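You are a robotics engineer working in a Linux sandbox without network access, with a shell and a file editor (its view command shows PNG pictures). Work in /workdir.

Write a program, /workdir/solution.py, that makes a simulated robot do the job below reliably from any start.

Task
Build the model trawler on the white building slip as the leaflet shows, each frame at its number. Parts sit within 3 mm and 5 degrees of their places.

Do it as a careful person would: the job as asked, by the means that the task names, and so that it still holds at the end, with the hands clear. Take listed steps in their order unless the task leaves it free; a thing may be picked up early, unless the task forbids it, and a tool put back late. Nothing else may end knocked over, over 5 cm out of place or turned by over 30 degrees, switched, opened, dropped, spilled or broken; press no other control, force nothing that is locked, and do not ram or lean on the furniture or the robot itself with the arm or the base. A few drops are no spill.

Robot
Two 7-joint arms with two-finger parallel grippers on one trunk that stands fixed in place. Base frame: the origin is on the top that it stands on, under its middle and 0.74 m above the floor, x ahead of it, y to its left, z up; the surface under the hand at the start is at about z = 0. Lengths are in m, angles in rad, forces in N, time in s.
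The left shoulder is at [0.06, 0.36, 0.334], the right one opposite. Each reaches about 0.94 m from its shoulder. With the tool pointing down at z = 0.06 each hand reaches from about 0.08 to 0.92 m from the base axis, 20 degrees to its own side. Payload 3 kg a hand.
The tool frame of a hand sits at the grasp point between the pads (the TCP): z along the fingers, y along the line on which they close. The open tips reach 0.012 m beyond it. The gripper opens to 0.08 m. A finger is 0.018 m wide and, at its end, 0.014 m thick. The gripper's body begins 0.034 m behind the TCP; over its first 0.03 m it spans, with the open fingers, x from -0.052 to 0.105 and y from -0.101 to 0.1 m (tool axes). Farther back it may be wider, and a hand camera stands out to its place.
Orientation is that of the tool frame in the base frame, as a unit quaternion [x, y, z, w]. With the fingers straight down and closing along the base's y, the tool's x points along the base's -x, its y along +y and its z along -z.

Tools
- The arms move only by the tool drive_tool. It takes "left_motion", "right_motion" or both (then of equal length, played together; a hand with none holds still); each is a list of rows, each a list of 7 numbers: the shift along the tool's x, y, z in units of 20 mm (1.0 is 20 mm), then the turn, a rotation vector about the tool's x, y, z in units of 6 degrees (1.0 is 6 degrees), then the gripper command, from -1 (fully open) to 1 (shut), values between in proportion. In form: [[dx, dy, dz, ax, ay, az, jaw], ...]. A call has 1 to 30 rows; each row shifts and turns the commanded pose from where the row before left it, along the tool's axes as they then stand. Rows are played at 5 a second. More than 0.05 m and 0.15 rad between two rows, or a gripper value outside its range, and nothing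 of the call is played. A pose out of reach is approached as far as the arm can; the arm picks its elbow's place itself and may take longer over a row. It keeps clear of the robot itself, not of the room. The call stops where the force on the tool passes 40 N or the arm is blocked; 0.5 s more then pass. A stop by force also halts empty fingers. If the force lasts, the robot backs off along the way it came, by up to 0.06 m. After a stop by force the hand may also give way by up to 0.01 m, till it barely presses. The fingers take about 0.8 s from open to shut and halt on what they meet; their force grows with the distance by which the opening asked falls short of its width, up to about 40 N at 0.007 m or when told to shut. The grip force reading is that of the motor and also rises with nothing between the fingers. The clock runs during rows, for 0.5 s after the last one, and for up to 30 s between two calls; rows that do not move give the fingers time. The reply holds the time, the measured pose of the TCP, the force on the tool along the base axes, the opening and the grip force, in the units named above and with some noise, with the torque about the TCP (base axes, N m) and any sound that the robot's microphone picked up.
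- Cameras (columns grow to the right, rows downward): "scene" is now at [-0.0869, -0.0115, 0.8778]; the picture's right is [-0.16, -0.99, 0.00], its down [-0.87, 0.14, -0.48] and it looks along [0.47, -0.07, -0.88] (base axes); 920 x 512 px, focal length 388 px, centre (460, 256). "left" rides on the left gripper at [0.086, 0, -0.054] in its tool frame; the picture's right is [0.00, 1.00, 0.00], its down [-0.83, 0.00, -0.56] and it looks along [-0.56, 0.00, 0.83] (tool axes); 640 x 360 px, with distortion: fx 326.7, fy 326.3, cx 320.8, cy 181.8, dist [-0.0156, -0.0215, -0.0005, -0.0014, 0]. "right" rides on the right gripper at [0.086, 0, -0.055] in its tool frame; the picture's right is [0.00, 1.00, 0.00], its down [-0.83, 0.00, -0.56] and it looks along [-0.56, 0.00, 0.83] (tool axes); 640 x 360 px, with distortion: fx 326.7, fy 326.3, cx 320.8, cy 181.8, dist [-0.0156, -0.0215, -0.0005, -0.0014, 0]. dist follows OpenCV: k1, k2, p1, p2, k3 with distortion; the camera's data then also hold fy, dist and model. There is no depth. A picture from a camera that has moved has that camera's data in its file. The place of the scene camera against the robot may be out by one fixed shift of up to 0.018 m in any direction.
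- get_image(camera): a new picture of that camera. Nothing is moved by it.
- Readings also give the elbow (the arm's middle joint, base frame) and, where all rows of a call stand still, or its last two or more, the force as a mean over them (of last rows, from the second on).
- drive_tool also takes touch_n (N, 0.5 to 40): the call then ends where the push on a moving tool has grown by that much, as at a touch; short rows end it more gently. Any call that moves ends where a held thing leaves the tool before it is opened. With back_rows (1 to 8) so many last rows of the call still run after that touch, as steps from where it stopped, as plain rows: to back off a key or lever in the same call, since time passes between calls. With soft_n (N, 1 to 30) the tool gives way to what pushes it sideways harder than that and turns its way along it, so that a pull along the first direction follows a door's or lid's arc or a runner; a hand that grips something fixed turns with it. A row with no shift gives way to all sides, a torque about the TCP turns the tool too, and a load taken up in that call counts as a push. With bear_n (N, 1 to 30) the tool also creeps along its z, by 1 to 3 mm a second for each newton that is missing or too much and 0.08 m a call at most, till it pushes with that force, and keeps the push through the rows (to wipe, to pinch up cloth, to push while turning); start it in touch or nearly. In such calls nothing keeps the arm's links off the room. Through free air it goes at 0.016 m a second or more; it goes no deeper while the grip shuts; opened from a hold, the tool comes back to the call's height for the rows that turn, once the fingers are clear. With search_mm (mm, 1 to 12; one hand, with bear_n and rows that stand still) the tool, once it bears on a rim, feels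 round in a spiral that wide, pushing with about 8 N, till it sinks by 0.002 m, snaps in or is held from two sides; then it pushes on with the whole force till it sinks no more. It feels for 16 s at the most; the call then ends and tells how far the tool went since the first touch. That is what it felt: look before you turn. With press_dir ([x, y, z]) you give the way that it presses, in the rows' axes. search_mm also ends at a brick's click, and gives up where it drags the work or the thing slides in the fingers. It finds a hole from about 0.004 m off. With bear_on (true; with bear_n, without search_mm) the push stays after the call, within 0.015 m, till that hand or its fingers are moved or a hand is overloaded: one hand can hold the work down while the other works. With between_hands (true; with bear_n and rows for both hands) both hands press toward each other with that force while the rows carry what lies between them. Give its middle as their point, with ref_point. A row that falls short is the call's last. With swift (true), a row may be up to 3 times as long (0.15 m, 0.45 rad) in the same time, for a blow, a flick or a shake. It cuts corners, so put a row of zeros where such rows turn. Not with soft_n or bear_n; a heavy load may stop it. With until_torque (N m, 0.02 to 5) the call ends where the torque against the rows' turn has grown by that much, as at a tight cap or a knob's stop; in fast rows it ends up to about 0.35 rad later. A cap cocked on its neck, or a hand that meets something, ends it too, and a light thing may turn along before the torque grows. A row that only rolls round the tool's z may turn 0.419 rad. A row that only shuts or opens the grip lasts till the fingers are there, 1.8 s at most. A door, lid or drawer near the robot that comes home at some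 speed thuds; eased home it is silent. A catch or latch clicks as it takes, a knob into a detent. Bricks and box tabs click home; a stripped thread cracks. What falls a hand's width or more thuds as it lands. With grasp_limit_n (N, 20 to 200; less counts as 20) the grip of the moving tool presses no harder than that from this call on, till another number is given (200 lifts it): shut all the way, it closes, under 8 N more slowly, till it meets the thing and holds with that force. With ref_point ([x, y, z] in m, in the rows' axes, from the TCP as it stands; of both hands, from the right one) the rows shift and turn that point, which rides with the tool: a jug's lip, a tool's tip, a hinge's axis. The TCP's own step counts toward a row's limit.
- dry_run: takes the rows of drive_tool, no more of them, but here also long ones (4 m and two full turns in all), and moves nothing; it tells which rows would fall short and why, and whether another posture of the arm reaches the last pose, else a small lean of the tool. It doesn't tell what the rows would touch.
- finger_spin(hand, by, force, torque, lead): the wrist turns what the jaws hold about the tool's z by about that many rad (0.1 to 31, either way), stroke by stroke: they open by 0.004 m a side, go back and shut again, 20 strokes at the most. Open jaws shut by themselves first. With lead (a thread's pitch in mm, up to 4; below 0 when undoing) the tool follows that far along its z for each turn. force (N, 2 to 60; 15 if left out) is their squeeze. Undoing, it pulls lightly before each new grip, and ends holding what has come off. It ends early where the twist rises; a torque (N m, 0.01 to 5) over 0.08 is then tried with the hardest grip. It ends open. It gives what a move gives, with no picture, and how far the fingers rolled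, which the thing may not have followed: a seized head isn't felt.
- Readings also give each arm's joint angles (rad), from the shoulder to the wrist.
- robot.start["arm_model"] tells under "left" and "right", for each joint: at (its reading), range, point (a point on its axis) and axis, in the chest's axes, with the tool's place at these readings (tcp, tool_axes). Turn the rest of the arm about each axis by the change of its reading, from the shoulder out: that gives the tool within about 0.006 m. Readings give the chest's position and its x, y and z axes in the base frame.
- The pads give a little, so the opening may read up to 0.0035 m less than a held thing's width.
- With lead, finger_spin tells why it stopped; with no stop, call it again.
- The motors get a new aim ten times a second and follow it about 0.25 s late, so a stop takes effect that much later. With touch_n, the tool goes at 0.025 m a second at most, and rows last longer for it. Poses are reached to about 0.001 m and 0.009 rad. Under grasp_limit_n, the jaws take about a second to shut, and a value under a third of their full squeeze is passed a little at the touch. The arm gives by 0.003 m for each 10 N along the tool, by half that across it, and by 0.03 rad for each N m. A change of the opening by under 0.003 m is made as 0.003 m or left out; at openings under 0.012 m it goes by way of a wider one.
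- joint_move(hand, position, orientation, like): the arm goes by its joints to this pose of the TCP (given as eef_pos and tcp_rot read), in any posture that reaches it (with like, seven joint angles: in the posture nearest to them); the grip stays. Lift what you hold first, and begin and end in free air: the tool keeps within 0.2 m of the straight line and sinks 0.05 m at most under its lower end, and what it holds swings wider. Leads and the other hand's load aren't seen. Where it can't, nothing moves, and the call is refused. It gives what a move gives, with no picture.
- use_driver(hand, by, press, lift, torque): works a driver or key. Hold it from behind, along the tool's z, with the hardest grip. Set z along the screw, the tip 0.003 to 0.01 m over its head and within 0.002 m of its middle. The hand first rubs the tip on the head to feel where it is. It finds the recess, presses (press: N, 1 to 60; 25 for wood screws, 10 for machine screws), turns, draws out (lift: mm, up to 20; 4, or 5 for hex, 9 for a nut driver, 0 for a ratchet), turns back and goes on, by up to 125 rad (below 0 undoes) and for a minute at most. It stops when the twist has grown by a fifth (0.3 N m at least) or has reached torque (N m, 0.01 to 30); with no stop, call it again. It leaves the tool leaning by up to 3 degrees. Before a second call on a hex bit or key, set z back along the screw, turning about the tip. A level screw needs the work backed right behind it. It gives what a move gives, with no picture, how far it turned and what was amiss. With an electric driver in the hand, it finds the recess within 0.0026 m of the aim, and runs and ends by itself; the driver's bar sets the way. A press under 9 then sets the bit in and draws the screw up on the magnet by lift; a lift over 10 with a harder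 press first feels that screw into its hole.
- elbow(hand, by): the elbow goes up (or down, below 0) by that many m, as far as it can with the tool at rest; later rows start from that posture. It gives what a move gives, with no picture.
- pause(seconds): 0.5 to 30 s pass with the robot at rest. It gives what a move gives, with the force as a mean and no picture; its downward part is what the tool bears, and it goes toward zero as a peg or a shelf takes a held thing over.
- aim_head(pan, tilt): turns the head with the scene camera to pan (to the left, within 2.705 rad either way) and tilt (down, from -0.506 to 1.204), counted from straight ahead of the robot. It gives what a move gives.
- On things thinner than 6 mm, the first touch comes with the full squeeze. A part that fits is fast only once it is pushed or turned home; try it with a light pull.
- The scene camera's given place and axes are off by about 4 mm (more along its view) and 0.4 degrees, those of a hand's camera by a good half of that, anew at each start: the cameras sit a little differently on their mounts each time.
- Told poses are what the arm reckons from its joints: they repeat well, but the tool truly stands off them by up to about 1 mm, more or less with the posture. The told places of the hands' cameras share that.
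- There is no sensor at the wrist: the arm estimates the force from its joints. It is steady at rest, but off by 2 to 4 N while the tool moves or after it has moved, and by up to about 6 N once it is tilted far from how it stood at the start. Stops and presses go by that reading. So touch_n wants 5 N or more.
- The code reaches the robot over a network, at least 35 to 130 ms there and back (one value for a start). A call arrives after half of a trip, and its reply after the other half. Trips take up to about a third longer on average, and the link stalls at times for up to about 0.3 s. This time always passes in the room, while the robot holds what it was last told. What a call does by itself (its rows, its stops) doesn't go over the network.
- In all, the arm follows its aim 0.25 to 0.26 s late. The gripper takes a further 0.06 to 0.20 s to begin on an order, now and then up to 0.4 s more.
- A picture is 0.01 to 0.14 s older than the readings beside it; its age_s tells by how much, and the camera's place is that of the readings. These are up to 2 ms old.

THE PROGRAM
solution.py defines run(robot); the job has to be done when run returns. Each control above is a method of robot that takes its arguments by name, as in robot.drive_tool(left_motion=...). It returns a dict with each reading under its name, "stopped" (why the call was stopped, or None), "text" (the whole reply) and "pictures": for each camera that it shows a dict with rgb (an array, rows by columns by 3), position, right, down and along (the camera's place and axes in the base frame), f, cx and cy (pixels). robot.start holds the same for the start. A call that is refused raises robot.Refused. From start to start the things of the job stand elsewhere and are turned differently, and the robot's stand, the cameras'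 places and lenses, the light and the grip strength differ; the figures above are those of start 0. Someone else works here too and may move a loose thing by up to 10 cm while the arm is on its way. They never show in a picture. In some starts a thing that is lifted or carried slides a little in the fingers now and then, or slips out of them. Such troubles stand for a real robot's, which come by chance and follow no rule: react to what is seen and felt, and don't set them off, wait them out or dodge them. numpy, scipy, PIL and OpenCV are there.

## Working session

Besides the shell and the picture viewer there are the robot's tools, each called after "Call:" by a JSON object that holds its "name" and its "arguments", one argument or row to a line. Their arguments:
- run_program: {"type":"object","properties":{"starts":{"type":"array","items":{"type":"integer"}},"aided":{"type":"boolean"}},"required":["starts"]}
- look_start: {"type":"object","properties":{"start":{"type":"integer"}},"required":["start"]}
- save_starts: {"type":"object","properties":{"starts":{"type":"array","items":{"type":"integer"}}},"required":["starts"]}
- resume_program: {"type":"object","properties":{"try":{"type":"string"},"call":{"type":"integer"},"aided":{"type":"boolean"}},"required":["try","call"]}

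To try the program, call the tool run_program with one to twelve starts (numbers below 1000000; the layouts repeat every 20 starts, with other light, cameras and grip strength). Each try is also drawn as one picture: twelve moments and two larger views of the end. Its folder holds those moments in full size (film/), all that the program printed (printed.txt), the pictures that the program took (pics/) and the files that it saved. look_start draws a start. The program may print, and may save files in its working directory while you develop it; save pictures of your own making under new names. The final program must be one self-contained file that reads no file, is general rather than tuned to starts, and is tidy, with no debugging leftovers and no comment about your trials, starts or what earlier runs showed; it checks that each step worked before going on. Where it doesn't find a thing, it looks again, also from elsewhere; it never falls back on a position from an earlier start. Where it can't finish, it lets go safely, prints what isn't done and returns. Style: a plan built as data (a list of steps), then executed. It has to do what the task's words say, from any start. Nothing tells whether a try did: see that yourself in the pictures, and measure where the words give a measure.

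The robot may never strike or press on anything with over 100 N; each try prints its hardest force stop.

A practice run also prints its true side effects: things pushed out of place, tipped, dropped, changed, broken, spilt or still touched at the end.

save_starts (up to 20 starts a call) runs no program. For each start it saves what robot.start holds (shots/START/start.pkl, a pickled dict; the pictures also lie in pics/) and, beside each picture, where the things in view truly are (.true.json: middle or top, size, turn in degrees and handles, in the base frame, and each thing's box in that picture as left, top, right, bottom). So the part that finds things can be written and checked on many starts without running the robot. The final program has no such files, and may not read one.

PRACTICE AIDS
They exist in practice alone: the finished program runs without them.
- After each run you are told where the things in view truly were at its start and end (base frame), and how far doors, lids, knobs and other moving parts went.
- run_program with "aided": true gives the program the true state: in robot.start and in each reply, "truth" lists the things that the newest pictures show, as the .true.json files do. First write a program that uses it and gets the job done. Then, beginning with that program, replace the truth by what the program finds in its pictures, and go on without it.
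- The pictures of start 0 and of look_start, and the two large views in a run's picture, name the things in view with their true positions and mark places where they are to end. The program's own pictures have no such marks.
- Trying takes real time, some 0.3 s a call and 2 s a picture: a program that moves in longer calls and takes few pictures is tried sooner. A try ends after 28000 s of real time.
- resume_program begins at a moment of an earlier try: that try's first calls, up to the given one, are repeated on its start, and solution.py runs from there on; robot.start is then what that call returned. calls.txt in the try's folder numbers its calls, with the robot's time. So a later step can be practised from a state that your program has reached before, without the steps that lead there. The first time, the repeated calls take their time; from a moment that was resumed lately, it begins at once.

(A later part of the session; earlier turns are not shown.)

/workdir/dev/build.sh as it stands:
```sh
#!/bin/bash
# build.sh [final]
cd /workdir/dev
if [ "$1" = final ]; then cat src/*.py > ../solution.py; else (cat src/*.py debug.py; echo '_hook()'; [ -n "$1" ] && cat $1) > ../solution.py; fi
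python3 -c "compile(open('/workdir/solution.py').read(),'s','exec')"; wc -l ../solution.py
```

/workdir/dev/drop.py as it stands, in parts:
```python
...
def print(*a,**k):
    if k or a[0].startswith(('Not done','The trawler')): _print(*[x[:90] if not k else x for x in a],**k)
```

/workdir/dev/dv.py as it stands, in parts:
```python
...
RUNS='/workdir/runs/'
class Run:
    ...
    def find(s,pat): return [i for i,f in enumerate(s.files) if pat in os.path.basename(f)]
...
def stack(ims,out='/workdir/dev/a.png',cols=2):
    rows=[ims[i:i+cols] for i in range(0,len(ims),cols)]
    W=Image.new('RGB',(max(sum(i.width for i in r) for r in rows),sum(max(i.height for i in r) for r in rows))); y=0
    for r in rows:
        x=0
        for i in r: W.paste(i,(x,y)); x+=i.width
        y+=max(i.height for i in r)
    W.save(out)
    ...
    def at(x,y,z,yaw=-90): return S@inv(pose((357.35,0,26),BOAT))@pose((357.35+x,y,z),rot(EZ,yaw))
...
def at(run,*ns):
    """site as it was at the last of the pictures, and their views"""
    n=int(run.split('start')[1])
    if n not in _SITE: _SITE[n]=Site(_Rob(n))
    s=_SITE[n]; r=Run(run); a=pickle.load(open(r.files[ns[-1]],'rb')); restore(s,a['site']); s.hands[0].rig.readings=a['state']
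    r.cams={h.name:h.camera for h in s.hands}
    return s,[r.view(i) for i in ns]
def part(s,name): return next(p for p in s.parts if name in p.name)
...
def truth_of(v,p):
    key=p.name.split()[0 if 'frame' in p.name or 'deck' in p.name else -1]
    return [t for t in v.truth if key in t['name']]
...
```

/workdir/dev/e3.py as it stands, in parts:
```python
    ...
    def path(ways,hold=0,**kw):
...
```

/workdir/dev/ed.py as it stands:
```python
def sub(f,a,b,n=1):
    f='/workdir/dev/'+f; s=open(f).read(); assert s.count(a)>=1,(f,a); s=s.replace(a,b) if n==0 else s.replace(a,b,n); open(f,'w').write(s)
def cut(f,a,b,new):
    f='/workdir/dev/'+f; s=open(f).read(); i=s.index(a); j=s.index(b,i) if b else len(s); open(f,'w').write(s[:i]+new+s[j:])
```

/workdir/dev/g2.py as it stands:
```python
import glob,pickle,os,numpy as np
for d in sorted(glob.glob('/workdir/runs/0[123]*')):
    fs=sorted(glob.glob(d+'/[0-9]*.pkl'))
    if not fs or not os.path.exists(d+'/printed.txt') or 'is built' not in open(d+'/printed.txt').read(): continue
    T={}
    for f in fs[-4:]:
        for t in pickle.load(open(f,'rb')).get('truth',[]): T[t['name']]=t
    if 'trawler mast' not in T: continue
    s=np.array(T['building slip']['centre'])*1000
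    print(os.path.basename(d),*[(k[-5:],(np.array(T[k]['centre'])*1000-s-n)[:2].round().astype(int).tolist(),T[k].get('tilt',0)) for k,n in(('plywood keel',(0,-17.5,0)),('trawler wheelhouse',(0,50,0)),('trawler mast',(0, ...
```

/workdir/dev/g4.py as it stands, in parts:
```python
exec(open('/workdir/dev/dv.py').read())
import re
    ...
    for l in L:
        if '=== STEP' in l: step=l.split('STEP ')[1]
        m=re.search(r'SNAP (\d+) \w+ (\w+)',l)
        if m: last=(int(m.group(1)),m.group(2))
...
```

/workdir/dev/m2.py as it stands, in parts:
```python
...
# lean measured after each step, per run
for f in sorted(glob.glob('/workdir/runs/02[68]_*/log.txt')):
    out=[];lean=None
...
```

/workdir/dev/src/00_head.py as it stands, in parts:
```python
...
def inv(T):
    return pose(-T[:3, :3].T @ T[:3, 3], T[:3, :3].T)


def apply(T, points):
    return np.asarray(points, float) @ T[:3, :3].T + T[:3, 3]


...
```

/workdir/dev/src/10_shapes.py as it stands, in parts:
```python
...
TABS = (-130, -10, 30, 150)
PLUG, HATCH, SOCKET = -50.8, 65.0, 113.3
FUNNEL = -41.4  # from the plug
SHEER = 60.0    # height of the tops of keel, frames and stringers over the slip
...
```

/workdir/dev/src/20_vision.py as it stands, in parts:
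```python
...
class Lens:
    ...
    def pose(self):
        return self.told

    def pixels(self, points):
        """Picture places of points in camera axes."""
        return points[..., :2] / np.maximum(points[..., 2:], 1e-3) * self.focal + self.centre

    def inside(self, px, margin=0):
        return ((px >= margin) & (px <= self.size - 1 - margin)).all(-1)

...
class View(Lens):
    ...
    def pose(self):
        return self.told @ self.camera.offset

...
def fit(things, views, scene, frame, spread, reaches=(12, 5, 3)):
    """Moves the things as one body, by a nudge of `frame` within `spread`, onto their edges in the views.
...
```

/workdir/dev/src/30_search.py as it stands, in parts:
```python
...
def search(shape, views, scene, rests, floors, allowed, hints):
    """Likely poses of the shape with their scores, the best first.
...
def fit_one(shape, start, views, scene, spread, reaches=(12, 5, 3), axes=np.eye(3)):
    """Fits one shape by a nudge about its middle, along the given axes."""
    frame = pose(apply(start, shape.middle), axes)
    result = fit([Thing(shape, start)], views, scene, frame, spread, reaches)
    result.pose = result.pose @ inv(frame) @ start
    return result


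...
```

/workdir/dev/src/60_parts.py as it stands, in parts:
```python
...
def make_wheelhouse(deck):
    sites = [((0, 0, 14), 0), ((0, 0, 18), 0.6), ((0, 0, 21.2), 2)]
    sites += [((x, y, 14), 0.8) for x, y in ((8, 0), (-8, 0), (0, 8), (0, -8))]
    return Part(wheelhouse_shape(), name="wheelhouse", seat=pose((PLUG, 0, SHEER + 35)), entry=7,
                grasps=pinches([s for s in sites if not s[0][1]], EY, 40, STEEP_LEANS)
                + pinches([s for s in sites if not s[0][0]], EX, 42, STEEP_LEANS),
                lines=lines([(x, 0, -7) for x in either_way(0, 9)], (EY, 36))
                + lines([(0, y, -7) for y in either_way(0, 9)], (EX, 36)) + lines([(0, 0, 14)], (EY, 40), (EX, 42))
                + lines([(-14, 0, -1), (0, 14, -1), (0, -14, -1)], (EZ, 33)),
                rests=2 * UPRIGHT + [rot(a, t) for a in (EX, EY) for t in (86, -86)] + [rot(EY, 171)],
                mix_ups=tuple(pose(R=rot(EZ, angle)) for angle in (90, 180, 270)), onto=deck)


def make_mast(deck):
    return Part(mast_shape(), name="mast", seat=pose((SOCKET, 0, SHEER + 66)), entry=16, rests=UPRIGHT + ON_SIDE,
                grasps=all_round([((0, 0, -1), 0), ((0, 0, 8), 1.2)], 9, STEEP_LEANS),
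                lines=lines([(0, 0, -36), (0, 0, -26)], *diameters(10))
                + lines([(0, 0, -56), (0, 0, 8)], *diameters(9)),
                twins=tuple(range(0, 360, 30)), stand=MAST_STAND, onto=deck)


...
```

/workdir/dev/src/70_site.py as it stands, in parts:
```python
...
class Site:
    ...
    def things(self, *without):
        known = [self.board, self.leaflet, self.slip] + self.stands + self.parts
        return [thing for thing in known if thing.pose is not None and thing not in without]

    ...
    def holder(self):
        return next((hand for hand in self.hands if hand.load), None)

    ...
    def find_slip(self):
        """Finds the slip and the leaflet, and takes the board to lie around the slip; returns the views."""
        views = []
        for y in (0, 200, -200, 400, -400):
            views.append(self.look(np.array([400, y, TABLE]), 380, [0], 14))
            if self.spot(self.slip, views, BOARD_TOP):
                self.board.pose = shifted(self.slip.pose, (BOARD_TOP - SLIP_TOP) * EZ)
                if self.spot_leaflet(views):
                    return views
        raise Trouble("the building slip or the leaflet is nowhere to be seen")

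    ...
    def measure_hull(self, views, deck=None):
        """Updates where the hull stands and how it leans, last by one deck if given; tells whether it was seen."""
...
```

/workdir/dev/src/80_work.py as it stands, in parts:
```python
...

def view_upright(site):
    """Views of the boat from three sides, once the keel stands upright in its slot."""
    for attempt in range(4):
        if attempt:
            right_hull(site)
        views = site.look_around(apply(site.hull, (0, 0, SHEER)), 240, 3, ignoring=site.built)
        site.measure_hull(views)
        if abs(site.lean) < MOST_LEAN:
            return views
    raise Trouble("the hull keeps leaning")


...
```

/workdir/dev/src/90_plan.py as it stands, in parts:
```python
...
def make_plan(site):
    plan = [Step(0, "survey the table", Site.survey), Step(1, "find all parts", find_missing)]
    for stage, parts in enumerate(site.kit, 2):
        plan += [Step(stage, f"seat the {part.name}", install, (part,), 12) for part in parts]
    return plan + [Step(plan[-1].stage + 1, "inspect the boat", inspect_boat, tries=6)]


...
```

```bash
cd /workdir/dev; python3 lg.py 037 | cut -c1-330; python3 g2.py | tail -12 | tr -d "'(),"
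```

```text
== 037_start208
#225 port stringer: L hull?41(0.46, 0.82) 
#330 wheelhouse: R T5 T-0 
#386 clear_hands: t=654
== 037_start213
#30 keel: L SUSP14(0.39>0.72 [-0.5 -1.5 -7.3] -3.87deg) >>inspect_load MEAST16(0.23>0.81 [-0.9 -0.7 -13.7] 0.21deg) T4 S. UNSEATED18(0.4, 0.98, '[-0.2 -0.1 0.0 -0.5 0.4 -0.0]') 
#123 frame 3: L !!#137/29 the frame 3 slipped out of the fingers 
#137 frame 3: L T24 S. hull?36(0.46, 0.88) 
#302 starboard stringer: L T7 T7 T2 
#382 wheelhouse: R T3 T3 T3 T3 T3 T3 T3 T3 T3 T3 T3 
#462 clear_hands: t=773
== 037_start217
#135 frame 4: R T24 S. hull?27(0.38, 0.89) 
#295 aft deck: R !!#298/47 the aft deck is not where it was 
#422 clear_hands: t=724
== 037_start300
#155 frame 5: R T24 S. hull?30(0.46, 0.94) 
#259 starboard stringer: R hull?43(0.42, 0.91) 
#315 fore deck: R T5 T-0 
#369 mast: R SUSP57(0.57>0.63 [-0.6 1.1 -0.8] -2.45deg) >>inspect_load MEAST59(0.56>0.62 [-0.8 -0.7 0.7] -2.83deg) 
#407 clear_hands: t=679
== 037_start301
#97 frame 3: L SUSP23(0.73>0.81 [-1.8 0.1 1.7] 0.86deg) >>inspect_load MEAST25(0.61>0.72 [-0.6 0.4 1.6] 0.6deg) T1 
#160 frame 5: R !!#174/33 the frame 5 slipped out of the fingers 
#174 frame 5: >>PUSHr[12.0,46.0] T2 T-3 R T5 !!#208/43 the fingers met something on their way to the frame 5 
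#208 frame 5: R T5 !!#222/48 the fingers met something on their way to the frame 5 
#222 frame 5: R T1 PLAN_PUT=no >>hand_over !!#246/53 the frame 5 has to be laid down and taken anew 
#246 frame 5: >>set_down T4 R T1 PLAN_PUT=no >>hand_over MEAST60(0.33>0.63 [-4.1 0.1 2.2] -0.67deg) T0 
#358 port stringer: R !!#364/69 the port stringer is not where it was 
#508 mast: >>right_hull R 
#570 clear_hands: t=994
== 037_start302
#360 mast: >>right_hull R 
#422 clear_hands: t=690
== 037_start303
#325 wheelhouse: R PLAN_PUT=no >>hand_over MEAST57(0.48>0.54 [-0.3 -0.0 0.2] 2.31deg) 
#405 clear_hands: t=692
== 037_start304
#333 wheelhouse: R T7 T7 T0 
#391 clear_hands: t=700
== 037_start306
#290 aft deck: R hull?49(0.46, 0.66) 
#339 wheelhouse: R T6 T-0 
#399 clear_hands: t=702
== 037_start309
#254 starboard stringer: R SUSP43(0.83>0.89 [-0.7 -0.5 -3.5] 3.54deg) >>inspect_load hull?45(0.4, 0.75) hull?45(0.47, 0.75) hull?45(0.06, 0.35) MEAST45(0.69>0.72 [-0.4 0.3 1.0] -1.02deg) hull?45(0.47, 0.74) hull?46(0.47, 0.9) 
#343 wheelhouse: R T6 T-0 
#399 clear_hands: t=660
== 037_start318
#31 keel: R SUSP14(0.63>0.71 [-0.8 0.4 2.6] -2.14deg) >>inspect_load MEAST16(0.64>0.64 [-0.7 0.4 -0.3] 0.25deg) 
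#262 starboard stringer: L hull?48(0.46, 0.92) hull?49(0.42, 0.93) 
#339 wheelhouse: R PLAN_PUT=no >>hand_over !!#358/58 the wheelhouse has to be laid down and taken anew 
#358 wheelhouse: >>set_down T4 R SUSP64(0.41>0.58 [-0.1 0.5 -5.2] 0.75deg) >>inspect_load MEAST66(0.14>0.61 [0.4 0.3 -5.6] 1.08deg) 
#440 clear_hands: t=734
== 037_start319
#309 fore deck: L SUSP52(0.35>0.66 [0.1 0.4 -4.0] -0.57deg) >>inspect_load MEAST54(0.39>0.64 [0.2 0.5 -3.7] -0.33deg) 
#341 wheelhouse: R T0 seated?61(0.45, 0.73, '[-0.2 -1.9 0.8 -1.4 0.1 -0.2]') 
#374 mast: R SUSP63(0.32>0.32 [-0.5 -8.0 1.5] 18.7deg) >>inspect_load MEAST65(0.57>0.54 [0.0 -0.6 1.0] 0.09deg) T4 
#413 clear_hands: t=676
037_start208  keel [1 0] 0 house [0 0] 0  mast [1 1] 0
037_start213  keel [0 0] 0 house [-1 0] 0  mast [-1 0] 0
037_start217  keel [1 0] 0 house [1 -1] 0  mast [2 0] 1
037_start300  keel [0 0] 1 house [1 0] 1  mast [1 0] 1
037_start301  keel [0 0] 0 house [-2 0] 0  mast [-1 1] 0
037_start302  keel [0 0] 0 house [1 -1] 0  mast [1 0] 0
037_start303  keel [-1 0] 0 house [-1 0] 0  mast [-1 1] 0
037_start304  keel [0 0] 1 house [1 0] 1  mast [1 0] 1
037_start306  keel [0 0] 0 house [0 -2] 0  mast [0 0] 0
037_start309  keel [0 0] 0 house [1 0] 0  mast [0 1] 0
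037_start318  keel [0 0] 0 house [0 0] 0  mast [0 0] 0
037_start319  keel [0 0] 0 house [0 0] 0  mast [0 0] 0
```

View /workdir/runs/037_start301/film.png

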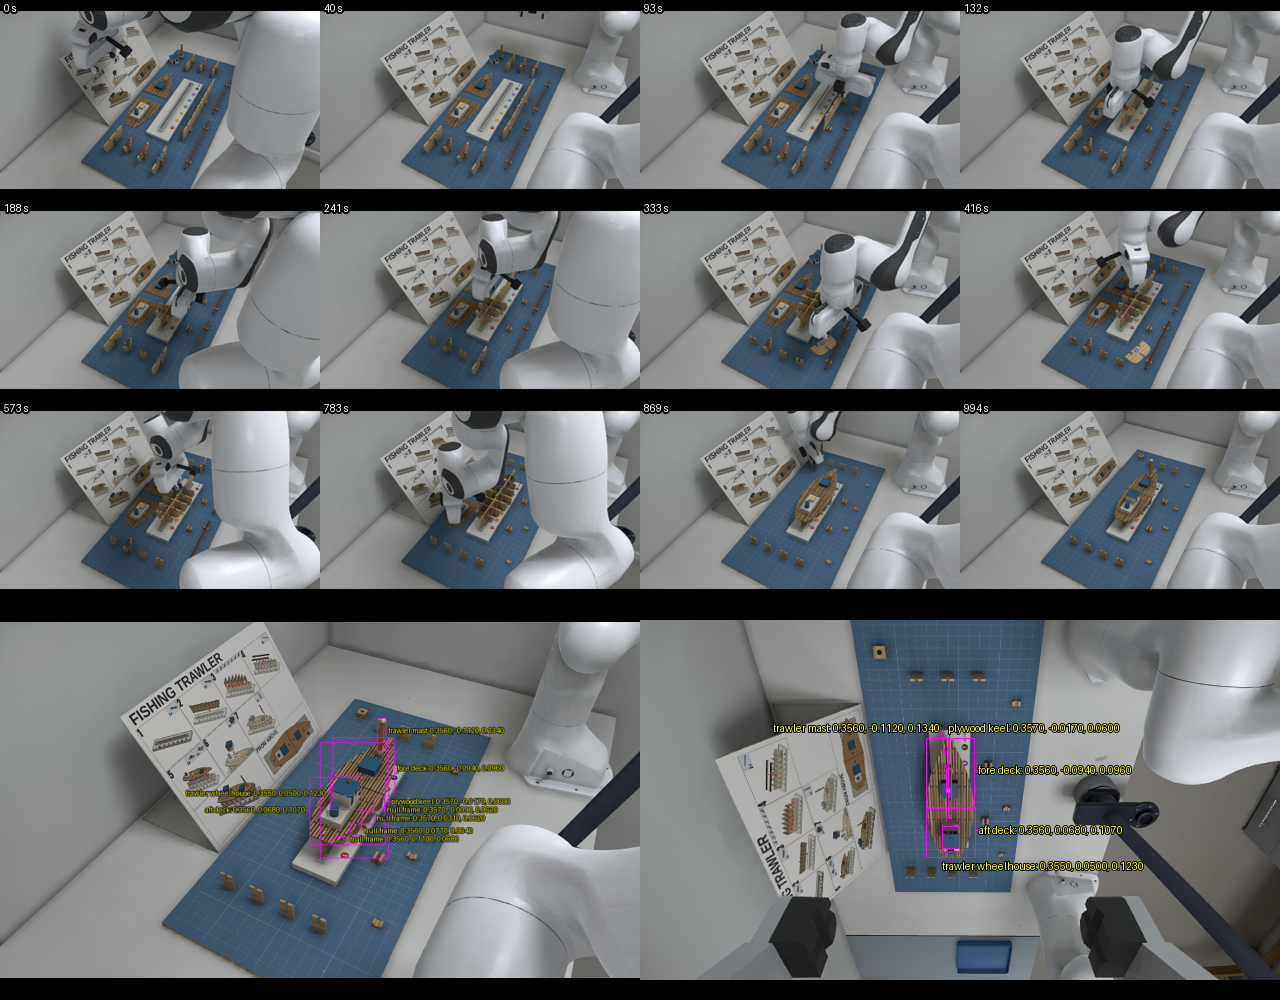

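```bash
cd /workdir/dev; export OMP_NUM_THREADS=1 OPENBLAS_NUM_THREADS=1; tr -s ' ' < ../runs/037_start301/log.txt | awk '{c=substr($1,2)+0} c>=500' | grep "FIT hull\|right_hull\|FIT wheelh\|FIT aft\| d r " | grep -v "n1[0-4][0-9][0-9] " | cut -c1-130 | head -20; cat > g5.py <<'E'
exec(open('/workdir/dev/dv.py').read())
for run in [os.path.basename(d) for d in sorted(glob.glob(RUNS+sys.argv[2]+'_*'))][int(sys.argv[1])::2]:
    r=Run(run); k=r.find('view_upright')[-3:]
    s,vs=at(run,*k); s.measure_hull(vs); out=f"{run[-4:]} lean {s.lean:5.2f}"
    S=fit([s.slip],vs,s.things(s.slip),s.slip.pose,(0.7,0.7,0.3,0.05,0.1,0.15),(8,3)).pose
    T={t['name']:np.array(t['centre'])*1000 for v in vs for t in v.truth}
    for p in s.parts[-4:]:
        f=fit_one(p.shape,p.pose,vs,s.things(p),(1.5,1.5,1.5,3,3,2),(24,8,3))
        d=(apply(f.pose,p.shape.middle)-apply(S@p.seat,p.shape.middle))[:2]
        t=next(v for n,v in T.items() if p.name in n)[:2]-(357.35,round(T['building slip'][1]/50)*50)
        out+=f" | {p.name[:3]} {d[0]:4.1f} {d[1]:4.1f} T {t[0]:4.1f} {t[1]:4.0f}"
    print(out)
E
(python3 g5.py 0 '03[37]' > o0 & python3 g5.py 1 '03[37]' > o1; wait); cat o0 o1
```

```text
#500 t877 FIT hull s0.69 m0.70 n569 d [-0.02 0.15 0.07 -0.3 -0. 0.09] [356.6 0.4 26.2] yaw -89.8 tilt 0.1
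#500 t877 FIT aft deck s0.71 m0.91 n335 d [-0.05 -0.28 0.06 0.01 0.01 0.1 ] [356.3 0.5 26.2] yaw -89.7 tilt 0.1
#503 t882 d r [355.7 50.1 143. ] err [ 0.4 -0.3 0.4] [ 0.3 0.3 -0. ] F [-0.1 1. -1.5] w39.4 
#505 t884 d r [356. 50.4 135.1] err [0.1 0. 0.4] [ 0.3 0.1 -0. ] F [-0.1 -0.1 0.5] w39.4 
#507 t887 d r [356. 50.4 170.1] err [ 0.4 -0.1 1. ] [ 0.3 -0. 0.1] F [-0.6 0.3 -0.3] w79.4 
#508 t887 FIT hull s0.65 m0.80 n700 d [-0.15 0.17 0.08 0.77 -0.05 0.05] [356.6 0.6 26.2] yaw -89.9 tilt 0.7
#508 t887 FIT aft deck s0.73 m0.79 n367 d [-0.41 -0.02 0.08 -0. 0.01 0.05] [356.6 1. 26.3] yaw -89.8 tilt 0.7
#508 t887 FIT wheelhouse s0.60 m0.88 n176 d [ 0.09 -0.03 -1.11 1.16 0.67 0.27] [355.3 51.8 122. ] yaw 0.3 tilt 1.3
#514 t895 FIT hull s0.70 m0.65 n1998 d [-0.08 -0.12 -0.01 0.1 -0.02 0.05] [356.5 0.3 26.1] yaw -89.8 tilt 0.8
#514 t895 >> right_hull
#529 t919 d r [364.7 51.1 134.7] err [-0.1 0.6 0.2] [ 0.1 -0.1 0. ] F [-2.4 1.3 1.4] w39.0 
#530 t922 d r [355.8 51.1 135.1] err [-0.6 0.2 0. ] [ 0.2 0.3 -0.2] F [0. 0.3 0.1] w39.0 
#533 t926 d r [355.8 51.1 175.1] err [-1.2 -0.1 -0.2] [ 0.2 0.3 -0.2] F [-1.6 -1.2 -0.3] w64.3 
#540 t934 FIT hull s0.70 m0.64 n1993 d [-0.08 -0.18 0. 0.73 -0.02 0.07] [356.4 0.3 26.1] yaw -89.8 tilt 0.7
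#555 t964 d r [ 487.1 -325. 145.4] err [-0.3 -0.6 -0.6] [-0. -0. 0.] F [-0.5 -0.5 -0.4] w7.7 
#557 t967 FIT hull s0.85 m0.91 n426 d [-0.07 -0.21 0.13 -0.3 -0.06 -0.04] [356. 0.6 26.2] yaw -89.9 tilt 0.4
#560 t972 d r [ 356.2 -112.1 160.2] err [0. 0.3 0.3] [-0.2 -0. -0.1] F [-1.7 1.4 -0.9] w7.7 
#562 t976 d r [ 356.2 -112.1 195.2] err [-0.4 -0.1 0.3] [-0.2 -0. -0.1] F [-0.3 -0.2 -1.6] w48.6 
#563 t976 FIT hull s0.69 m0.71 n700 d [-0.07 -0.25 0.1 0.44 -0.03 -0. ] [356.2 0.2 26.1] yaw -89.9 tilt 0.4
#570 t985 FIT hull s0.64 m0.66 n2036 d [-0.06 -0.33 -0.03 0.15 -0.02 0.08] [356.4 0.3 26.1] yaw -89.8 tilt 0.6
1007 lean  0.02 | aft  0.0  0.7 T -0.4   67 | for  0.2  0.5 T -0.4  -94 | whe -0.4 -0.8 T -1.4   49 | mas  0.3  0.8 T -0.4 -112
1014 lean  0.63 | aft -1.2  0.2 T -2.4   67 | for -0.9  0.2 T -1.4  -94 | whe -1.0 -0.5 T -1.4   49 | mas -1.2  0.8 T -2.4 -113
t205 lean  0.33 | aft -0.6 -0.3 T -1.4   66 | for -0.5 -0.3 T -1.4  -94 | whe -1.0 -1.8 T -1.4   49 | mas -0.9  0.4 T -1.4 -113
t210 lean  0.29 | aft -0.5  0.7 T -0.4   68 | for -1.2  0.1 T -1.4  -94 | whe -0.7 -0.5 T -0.4   50 | mas -1.2  0.6 T -0.4 -113
t213 lean  0.11 | aft -0.2  0.9 T -0.4   68 | for -0.6  0.1 T -1.4  -94 | whe -0.1 -0.0 T -0.4   50 | mas -0.6  0.4 T -1.4 -113
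t216 lean  0.61 | aft -1.1  0.2 T -1.4   68 | for -0.8 -0.6 T -1.4  -94 | whe -1.0 -0.9 T -1.4   50 | mas -1.5 -0.3 T -1.4 -113
t208 lean -0.17 | aft  0.4  1.2 T  0.6   68 | for  0.2  0.6 T  0.6  -94 | whe  0.0  0.0 T -0.4   50 | mas  0.7  0.9 T  0.6 -112
t217 lean -0.50 | aft  0.7  1.0 T -0.4   67 | for  0.6  0.7 T -0.4  -94 | whe  0.3  0.1 T -0.4   49 | mas  1.9  0.3 T  0.6 -113
t301 lean  0.66 | aft -1.3  0.8 T -1.4   68 | for -0.8  0.4 T -1.4  -94 | whe -1.8 -0.1 T -2.4   50 | mas -0.9  1.0 T -1.4 -112
t303 lean  0.65 | aft -0.9  1.2 T -1.4   68 | for -0.5  0.8 T -1.4  -94 | whe -1.5  0.1 T -1.4   50 | mas -1.0  1.8 T -1.4 -112
t306 lean  0.01 | aft -0.1 -0.0 T -0.4   67 | for -0.2  0.0 T -0.4  -94 | whe -0.6 -1.9 T -0.4   48 | mas -0.1  0.9 T -0.4 -113
t318 lean  0.25 | aft -0.1  0.5 T -0.4   67 | for -0.0 -0.1 T -0.4  -94 | whe -0.6 -0.6 T -0.4   50 | mas -0.3  0.0 T -0.4 -113
1011 lean  0.42 | aft -0.6  0.9 T -0.4   67 | for -0.8  0.2 T -1.4  -94 | whe -0.9 -0.1 T -0.4   50 | mas -1.0  0.5 T -1.4 -113
1019 lean -0.06 | aft -0.4  0.4 T -0.4   67 | for -0.3 -0.2 T -0.4  -94 | whe -0.3 -0.6 T -0.4   50 | mas  0.1  0.0 T -0.4 -113
t208 lean  0.12 | aft -0.3  0.9 T -0.4   67 | for -0.4  0.4 T -0.4  -94 | whe -0.7 -0.2 T -1.4   50 | mas -0.4  0.6 T -0.4 -113
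t212 lean -0.28 | aft  0.1  1.0 T -0.4   68 | for  0.3  0.3 T -0.4  -94 | whe -0.3  0.1 T -0.4   50 | mas  0.8  0.7 T -0.4 -112
t215 lean  0.57 | aft -1.1  0.5 T -1.4   67 | for -1.2 -0.5 T -1.4  -95 | whe -1.8 -0.6 T -1.4   50 | mas -1.5 -0.1 T -1.4 -113
t217 lean  0.70 | aft -0.8 -0.3 T -1.4   66 | for -1.0 -0.3 T -1.4  -95 | whe -1.1 -1.3 T -1.4   48 | mas -2.0 -0.3 T -1.4 -113
t213 lean  0.59 | aft -1.0  0.6 T -1.4   67 | for -0.9 -0.6 T -1.4  -95 | whe -1.0 -0.5 T -1.4   50 | mas -1.1 -0.2 T -1.4 -113
t300 lean -0.49 | aft  1.1  1.1 T  0.6   68 | for  0.6 -0.2 T  0.6  -94 | whe  1.3 -0.1 T  0.6   50 | mas  1.0 -0.2 T  0.6 -113
t302 lean -0.49 | aft  0.5  0.5 T -0.4   67 | for  1.2 -0.4 T  0.6  -95 | whe  1.1 -0.7 T  0.6   49 | mas  1.0 -0.3 T  0.6 -113
t304 lean -0.45 | aft  0.7  1.1 T  0.6   68 | for  0.7 -0.0 T  0.6  -94 | whe  0.5 -0.0 T  0.6   50 | mas  1.2 -0.3 T  0.6 -113
t309 lean -0.62 | aft  0.8  0.8 T -0.4   68 | for  0.0  0.4 T -0.4  -94 | whe  1.1 -0.4 T  0.6   50 | mas  0.1  1.0 T -0.4 -112
t319 lean -0.01 | aft  0.4  0.5 T -0.4   68 | for -0.1 -0.5 T -0.4  -95 | whe  0.1 -0.6 T -0.4   50 | mas -0.4  0.1 T -0.4 -113
```

```bash
cd /workdir/dev; export OMP_NUM_THREADS=1 OPENBLAS_NUM_THREADS=1; cat > g6.py <<'E'
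exec(open('/workdir/dev/dv.py').read())
import re
rows=[]
for run in [os.path.basename(d) for d in sorted(glob.glob(RUNS+'03[37]_*')+glob.glob(RUNS+'02[68]_*')+glob.glob(RUNS+'015_*'))]:
    L=open(RUNS+run+'/log.txt').read().split('\n'); step=None; snaps=[]; touches=0; got=None
    for l in L:
        if '=== STEP' in l: step=l.split('STEP ')[1].replace('seat the ','')
        if step!=sys.argv[1]: continue
        m=re.search(r'SNAP (\d+) \w+ (\w+)',l)
        if m:
            snaps.append(int(m.group(1)))
            if got=='next': got=(snaps[-2],snaps[-1],touches)
            touches=0
        if ' dT ' in l and 'force' in l: touches+=1
        if 'INSERT True' in l: got='next'
    if not isinstance(got,tuple): continue
    try: s,(v0,)=at(run,got[0])
    except Exception as e: continue
    p=part(s,sys.argv[1]); w=s.holder.width; t0=truth_of(v0,p); b=np.array(t0[0]['centre'])*1000-apply(p.pose,p.shape.middle) if t0 else np.full(3,np.nan)
    s,(v,)=at(run,got[1]); t=truth_of(v,p); d=truth_of(v,p.onto)
    if t and d: rows.append((w,touches,*b[:2],*((np.array(d[0]['centre'])-t[0]['centre'])*1000)[:2]))
rows=np.array(rows)
print('model',apply(p.onto.seat,p.onto.shape.middle)-apply(p.seat,p.shape.middle))
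for w in np.unique(rows[:,0]):
    for t in (0,1):
        r=rows[(rows[:,0]==w)&((rows[:,1]>0)==t)]
        if len(r): print(w,'touch' if t else 'clean',len(r),'in hand',np.nanmean(r[:,2:4],0),np.nanstd(r[:,2:4],0),'deck-part',r[:,4:].mean(0),r[:,4:].std(0))
E
python3 g6.py wheelhouse; python3 g6.py mast
```

```text
model [-16.1   0.  -15.6]
40.0 clean 49 in hand [-0.11 -0.66] [0.59 0.6 ] deck-part [ 0.08 17.73] [0.53 0.53]
42.0 clean 4 in hand [0.59 0.11] [0.4  0.58] deck-part [-0.25 18.  ] [0.43 0.  ]
model [-18.99  -0.   -39.5 ]
9.0 clean 53 in hand [-0.05  0.45] [0.65 0.67] deck-part [-0.02 18.62] [1.11 0.48]
```

```bash
cd /workdir/dev; export OMP_NUM_THREADS=1 OPENBLAS_NUM_THREADS=1; python3 - <<'E'
exec(open('/workdir/dev/ed.py').read())
sub('src/10_shapes.py','PLUG, HATCH, SOCKET = -50.8, 65.0, 113.3','PLUG, BRIDGE, HATCH, SOCKET = -50.8, -49.5, 65.0, 113.3')
sub('src/60_parts.py','seat=pose((PLUG, 0, SHEER + 35))','seat=pose((BRIDGE, 0, SHEER + 35))')
E
cat > g7.py <<'E'
exec(open('/workdir/dev/dv.py').read())
ims=[]
for run in ['037_start%d'%n for n in (213,217,302,303,304,300)]:
    r=Run(run); best=None
    for k in r.find('view_upright')[-3:]+r.find('_seat')[-1:]:
        s,(v,)=at(run,k); m=s.parts[-1]; px=v.pixels(apply(inv(v.pose)@m.pose,m.shape.outline))
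        if v.inside(px).all() and (best is None or np.ptp(px,axis=0).max()>best[0]): best=(np.ptp(px,axis=0).max(),v,px)
    _,v,px=best; c=px.mean(0).astype(int); c=np.clip(c,95,v.size-95)
    I=Image.fromarray(((v.rgb[c[1]-95:c[1]+95,c[0]-95:c[0]+95]/255)**0.7*255).astype(np.uint8)).resize((380,380),Image.BICUBIC).rotate(180)
    ImageDraw.Draw(I).text((2,2),str(truth_of(v,m)[0]['yaw']),fill=(255,255,0)); ims.append(I)
print(truth_of(v,m),truth_of(v,s.parts[-2]),truth_of(v,s.parts[1])[:1])
stack(ims,cols=3)
E
python3 g7.py
```

```text
[{'name': 'trawler mast', 'centre': [0.358, -0.113, 0.134], 'size': [0.01, 0.01, 0.09], 'yaw': -135.0, 'tilt': 1, 'foot_top_z': [0.089, 0.179]}] [{'name': 'trawler wheelhouse', 'centre': [0.358, 0.05, 0.123], 'size': [0.042, 0.04, 0.038], 'yaw': -90.0, 'tilt': 1, 'foot_top_z': [0.104, 0.142]}] [{'name': 'hull frame', 'centre': [0.357, 0.11, 0.068], 'size': [0.004, 0.068, 0.036], 'yaw': 90.0, 'tilt': 1, 'foot_top_z': [0.05, 0.086]}]
```

View /workdir/dev/a.png

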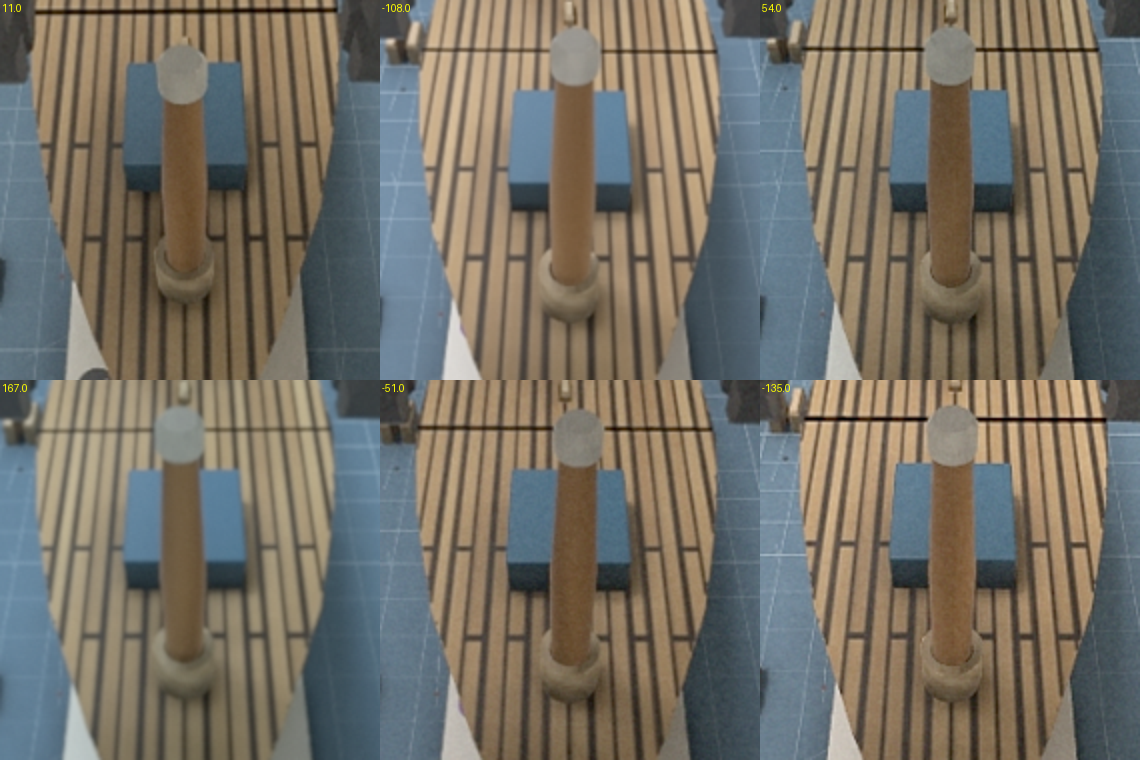

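```bash
cd /workdir/dev; sed -i 's/seat=pose((SOCKET, 0, SHEER + 66))/seat=pose((SOCKET, 0, SHEER + 65))/' src/60_parts.py; ./build.sh
```

```text
2437 ../solution.py
```

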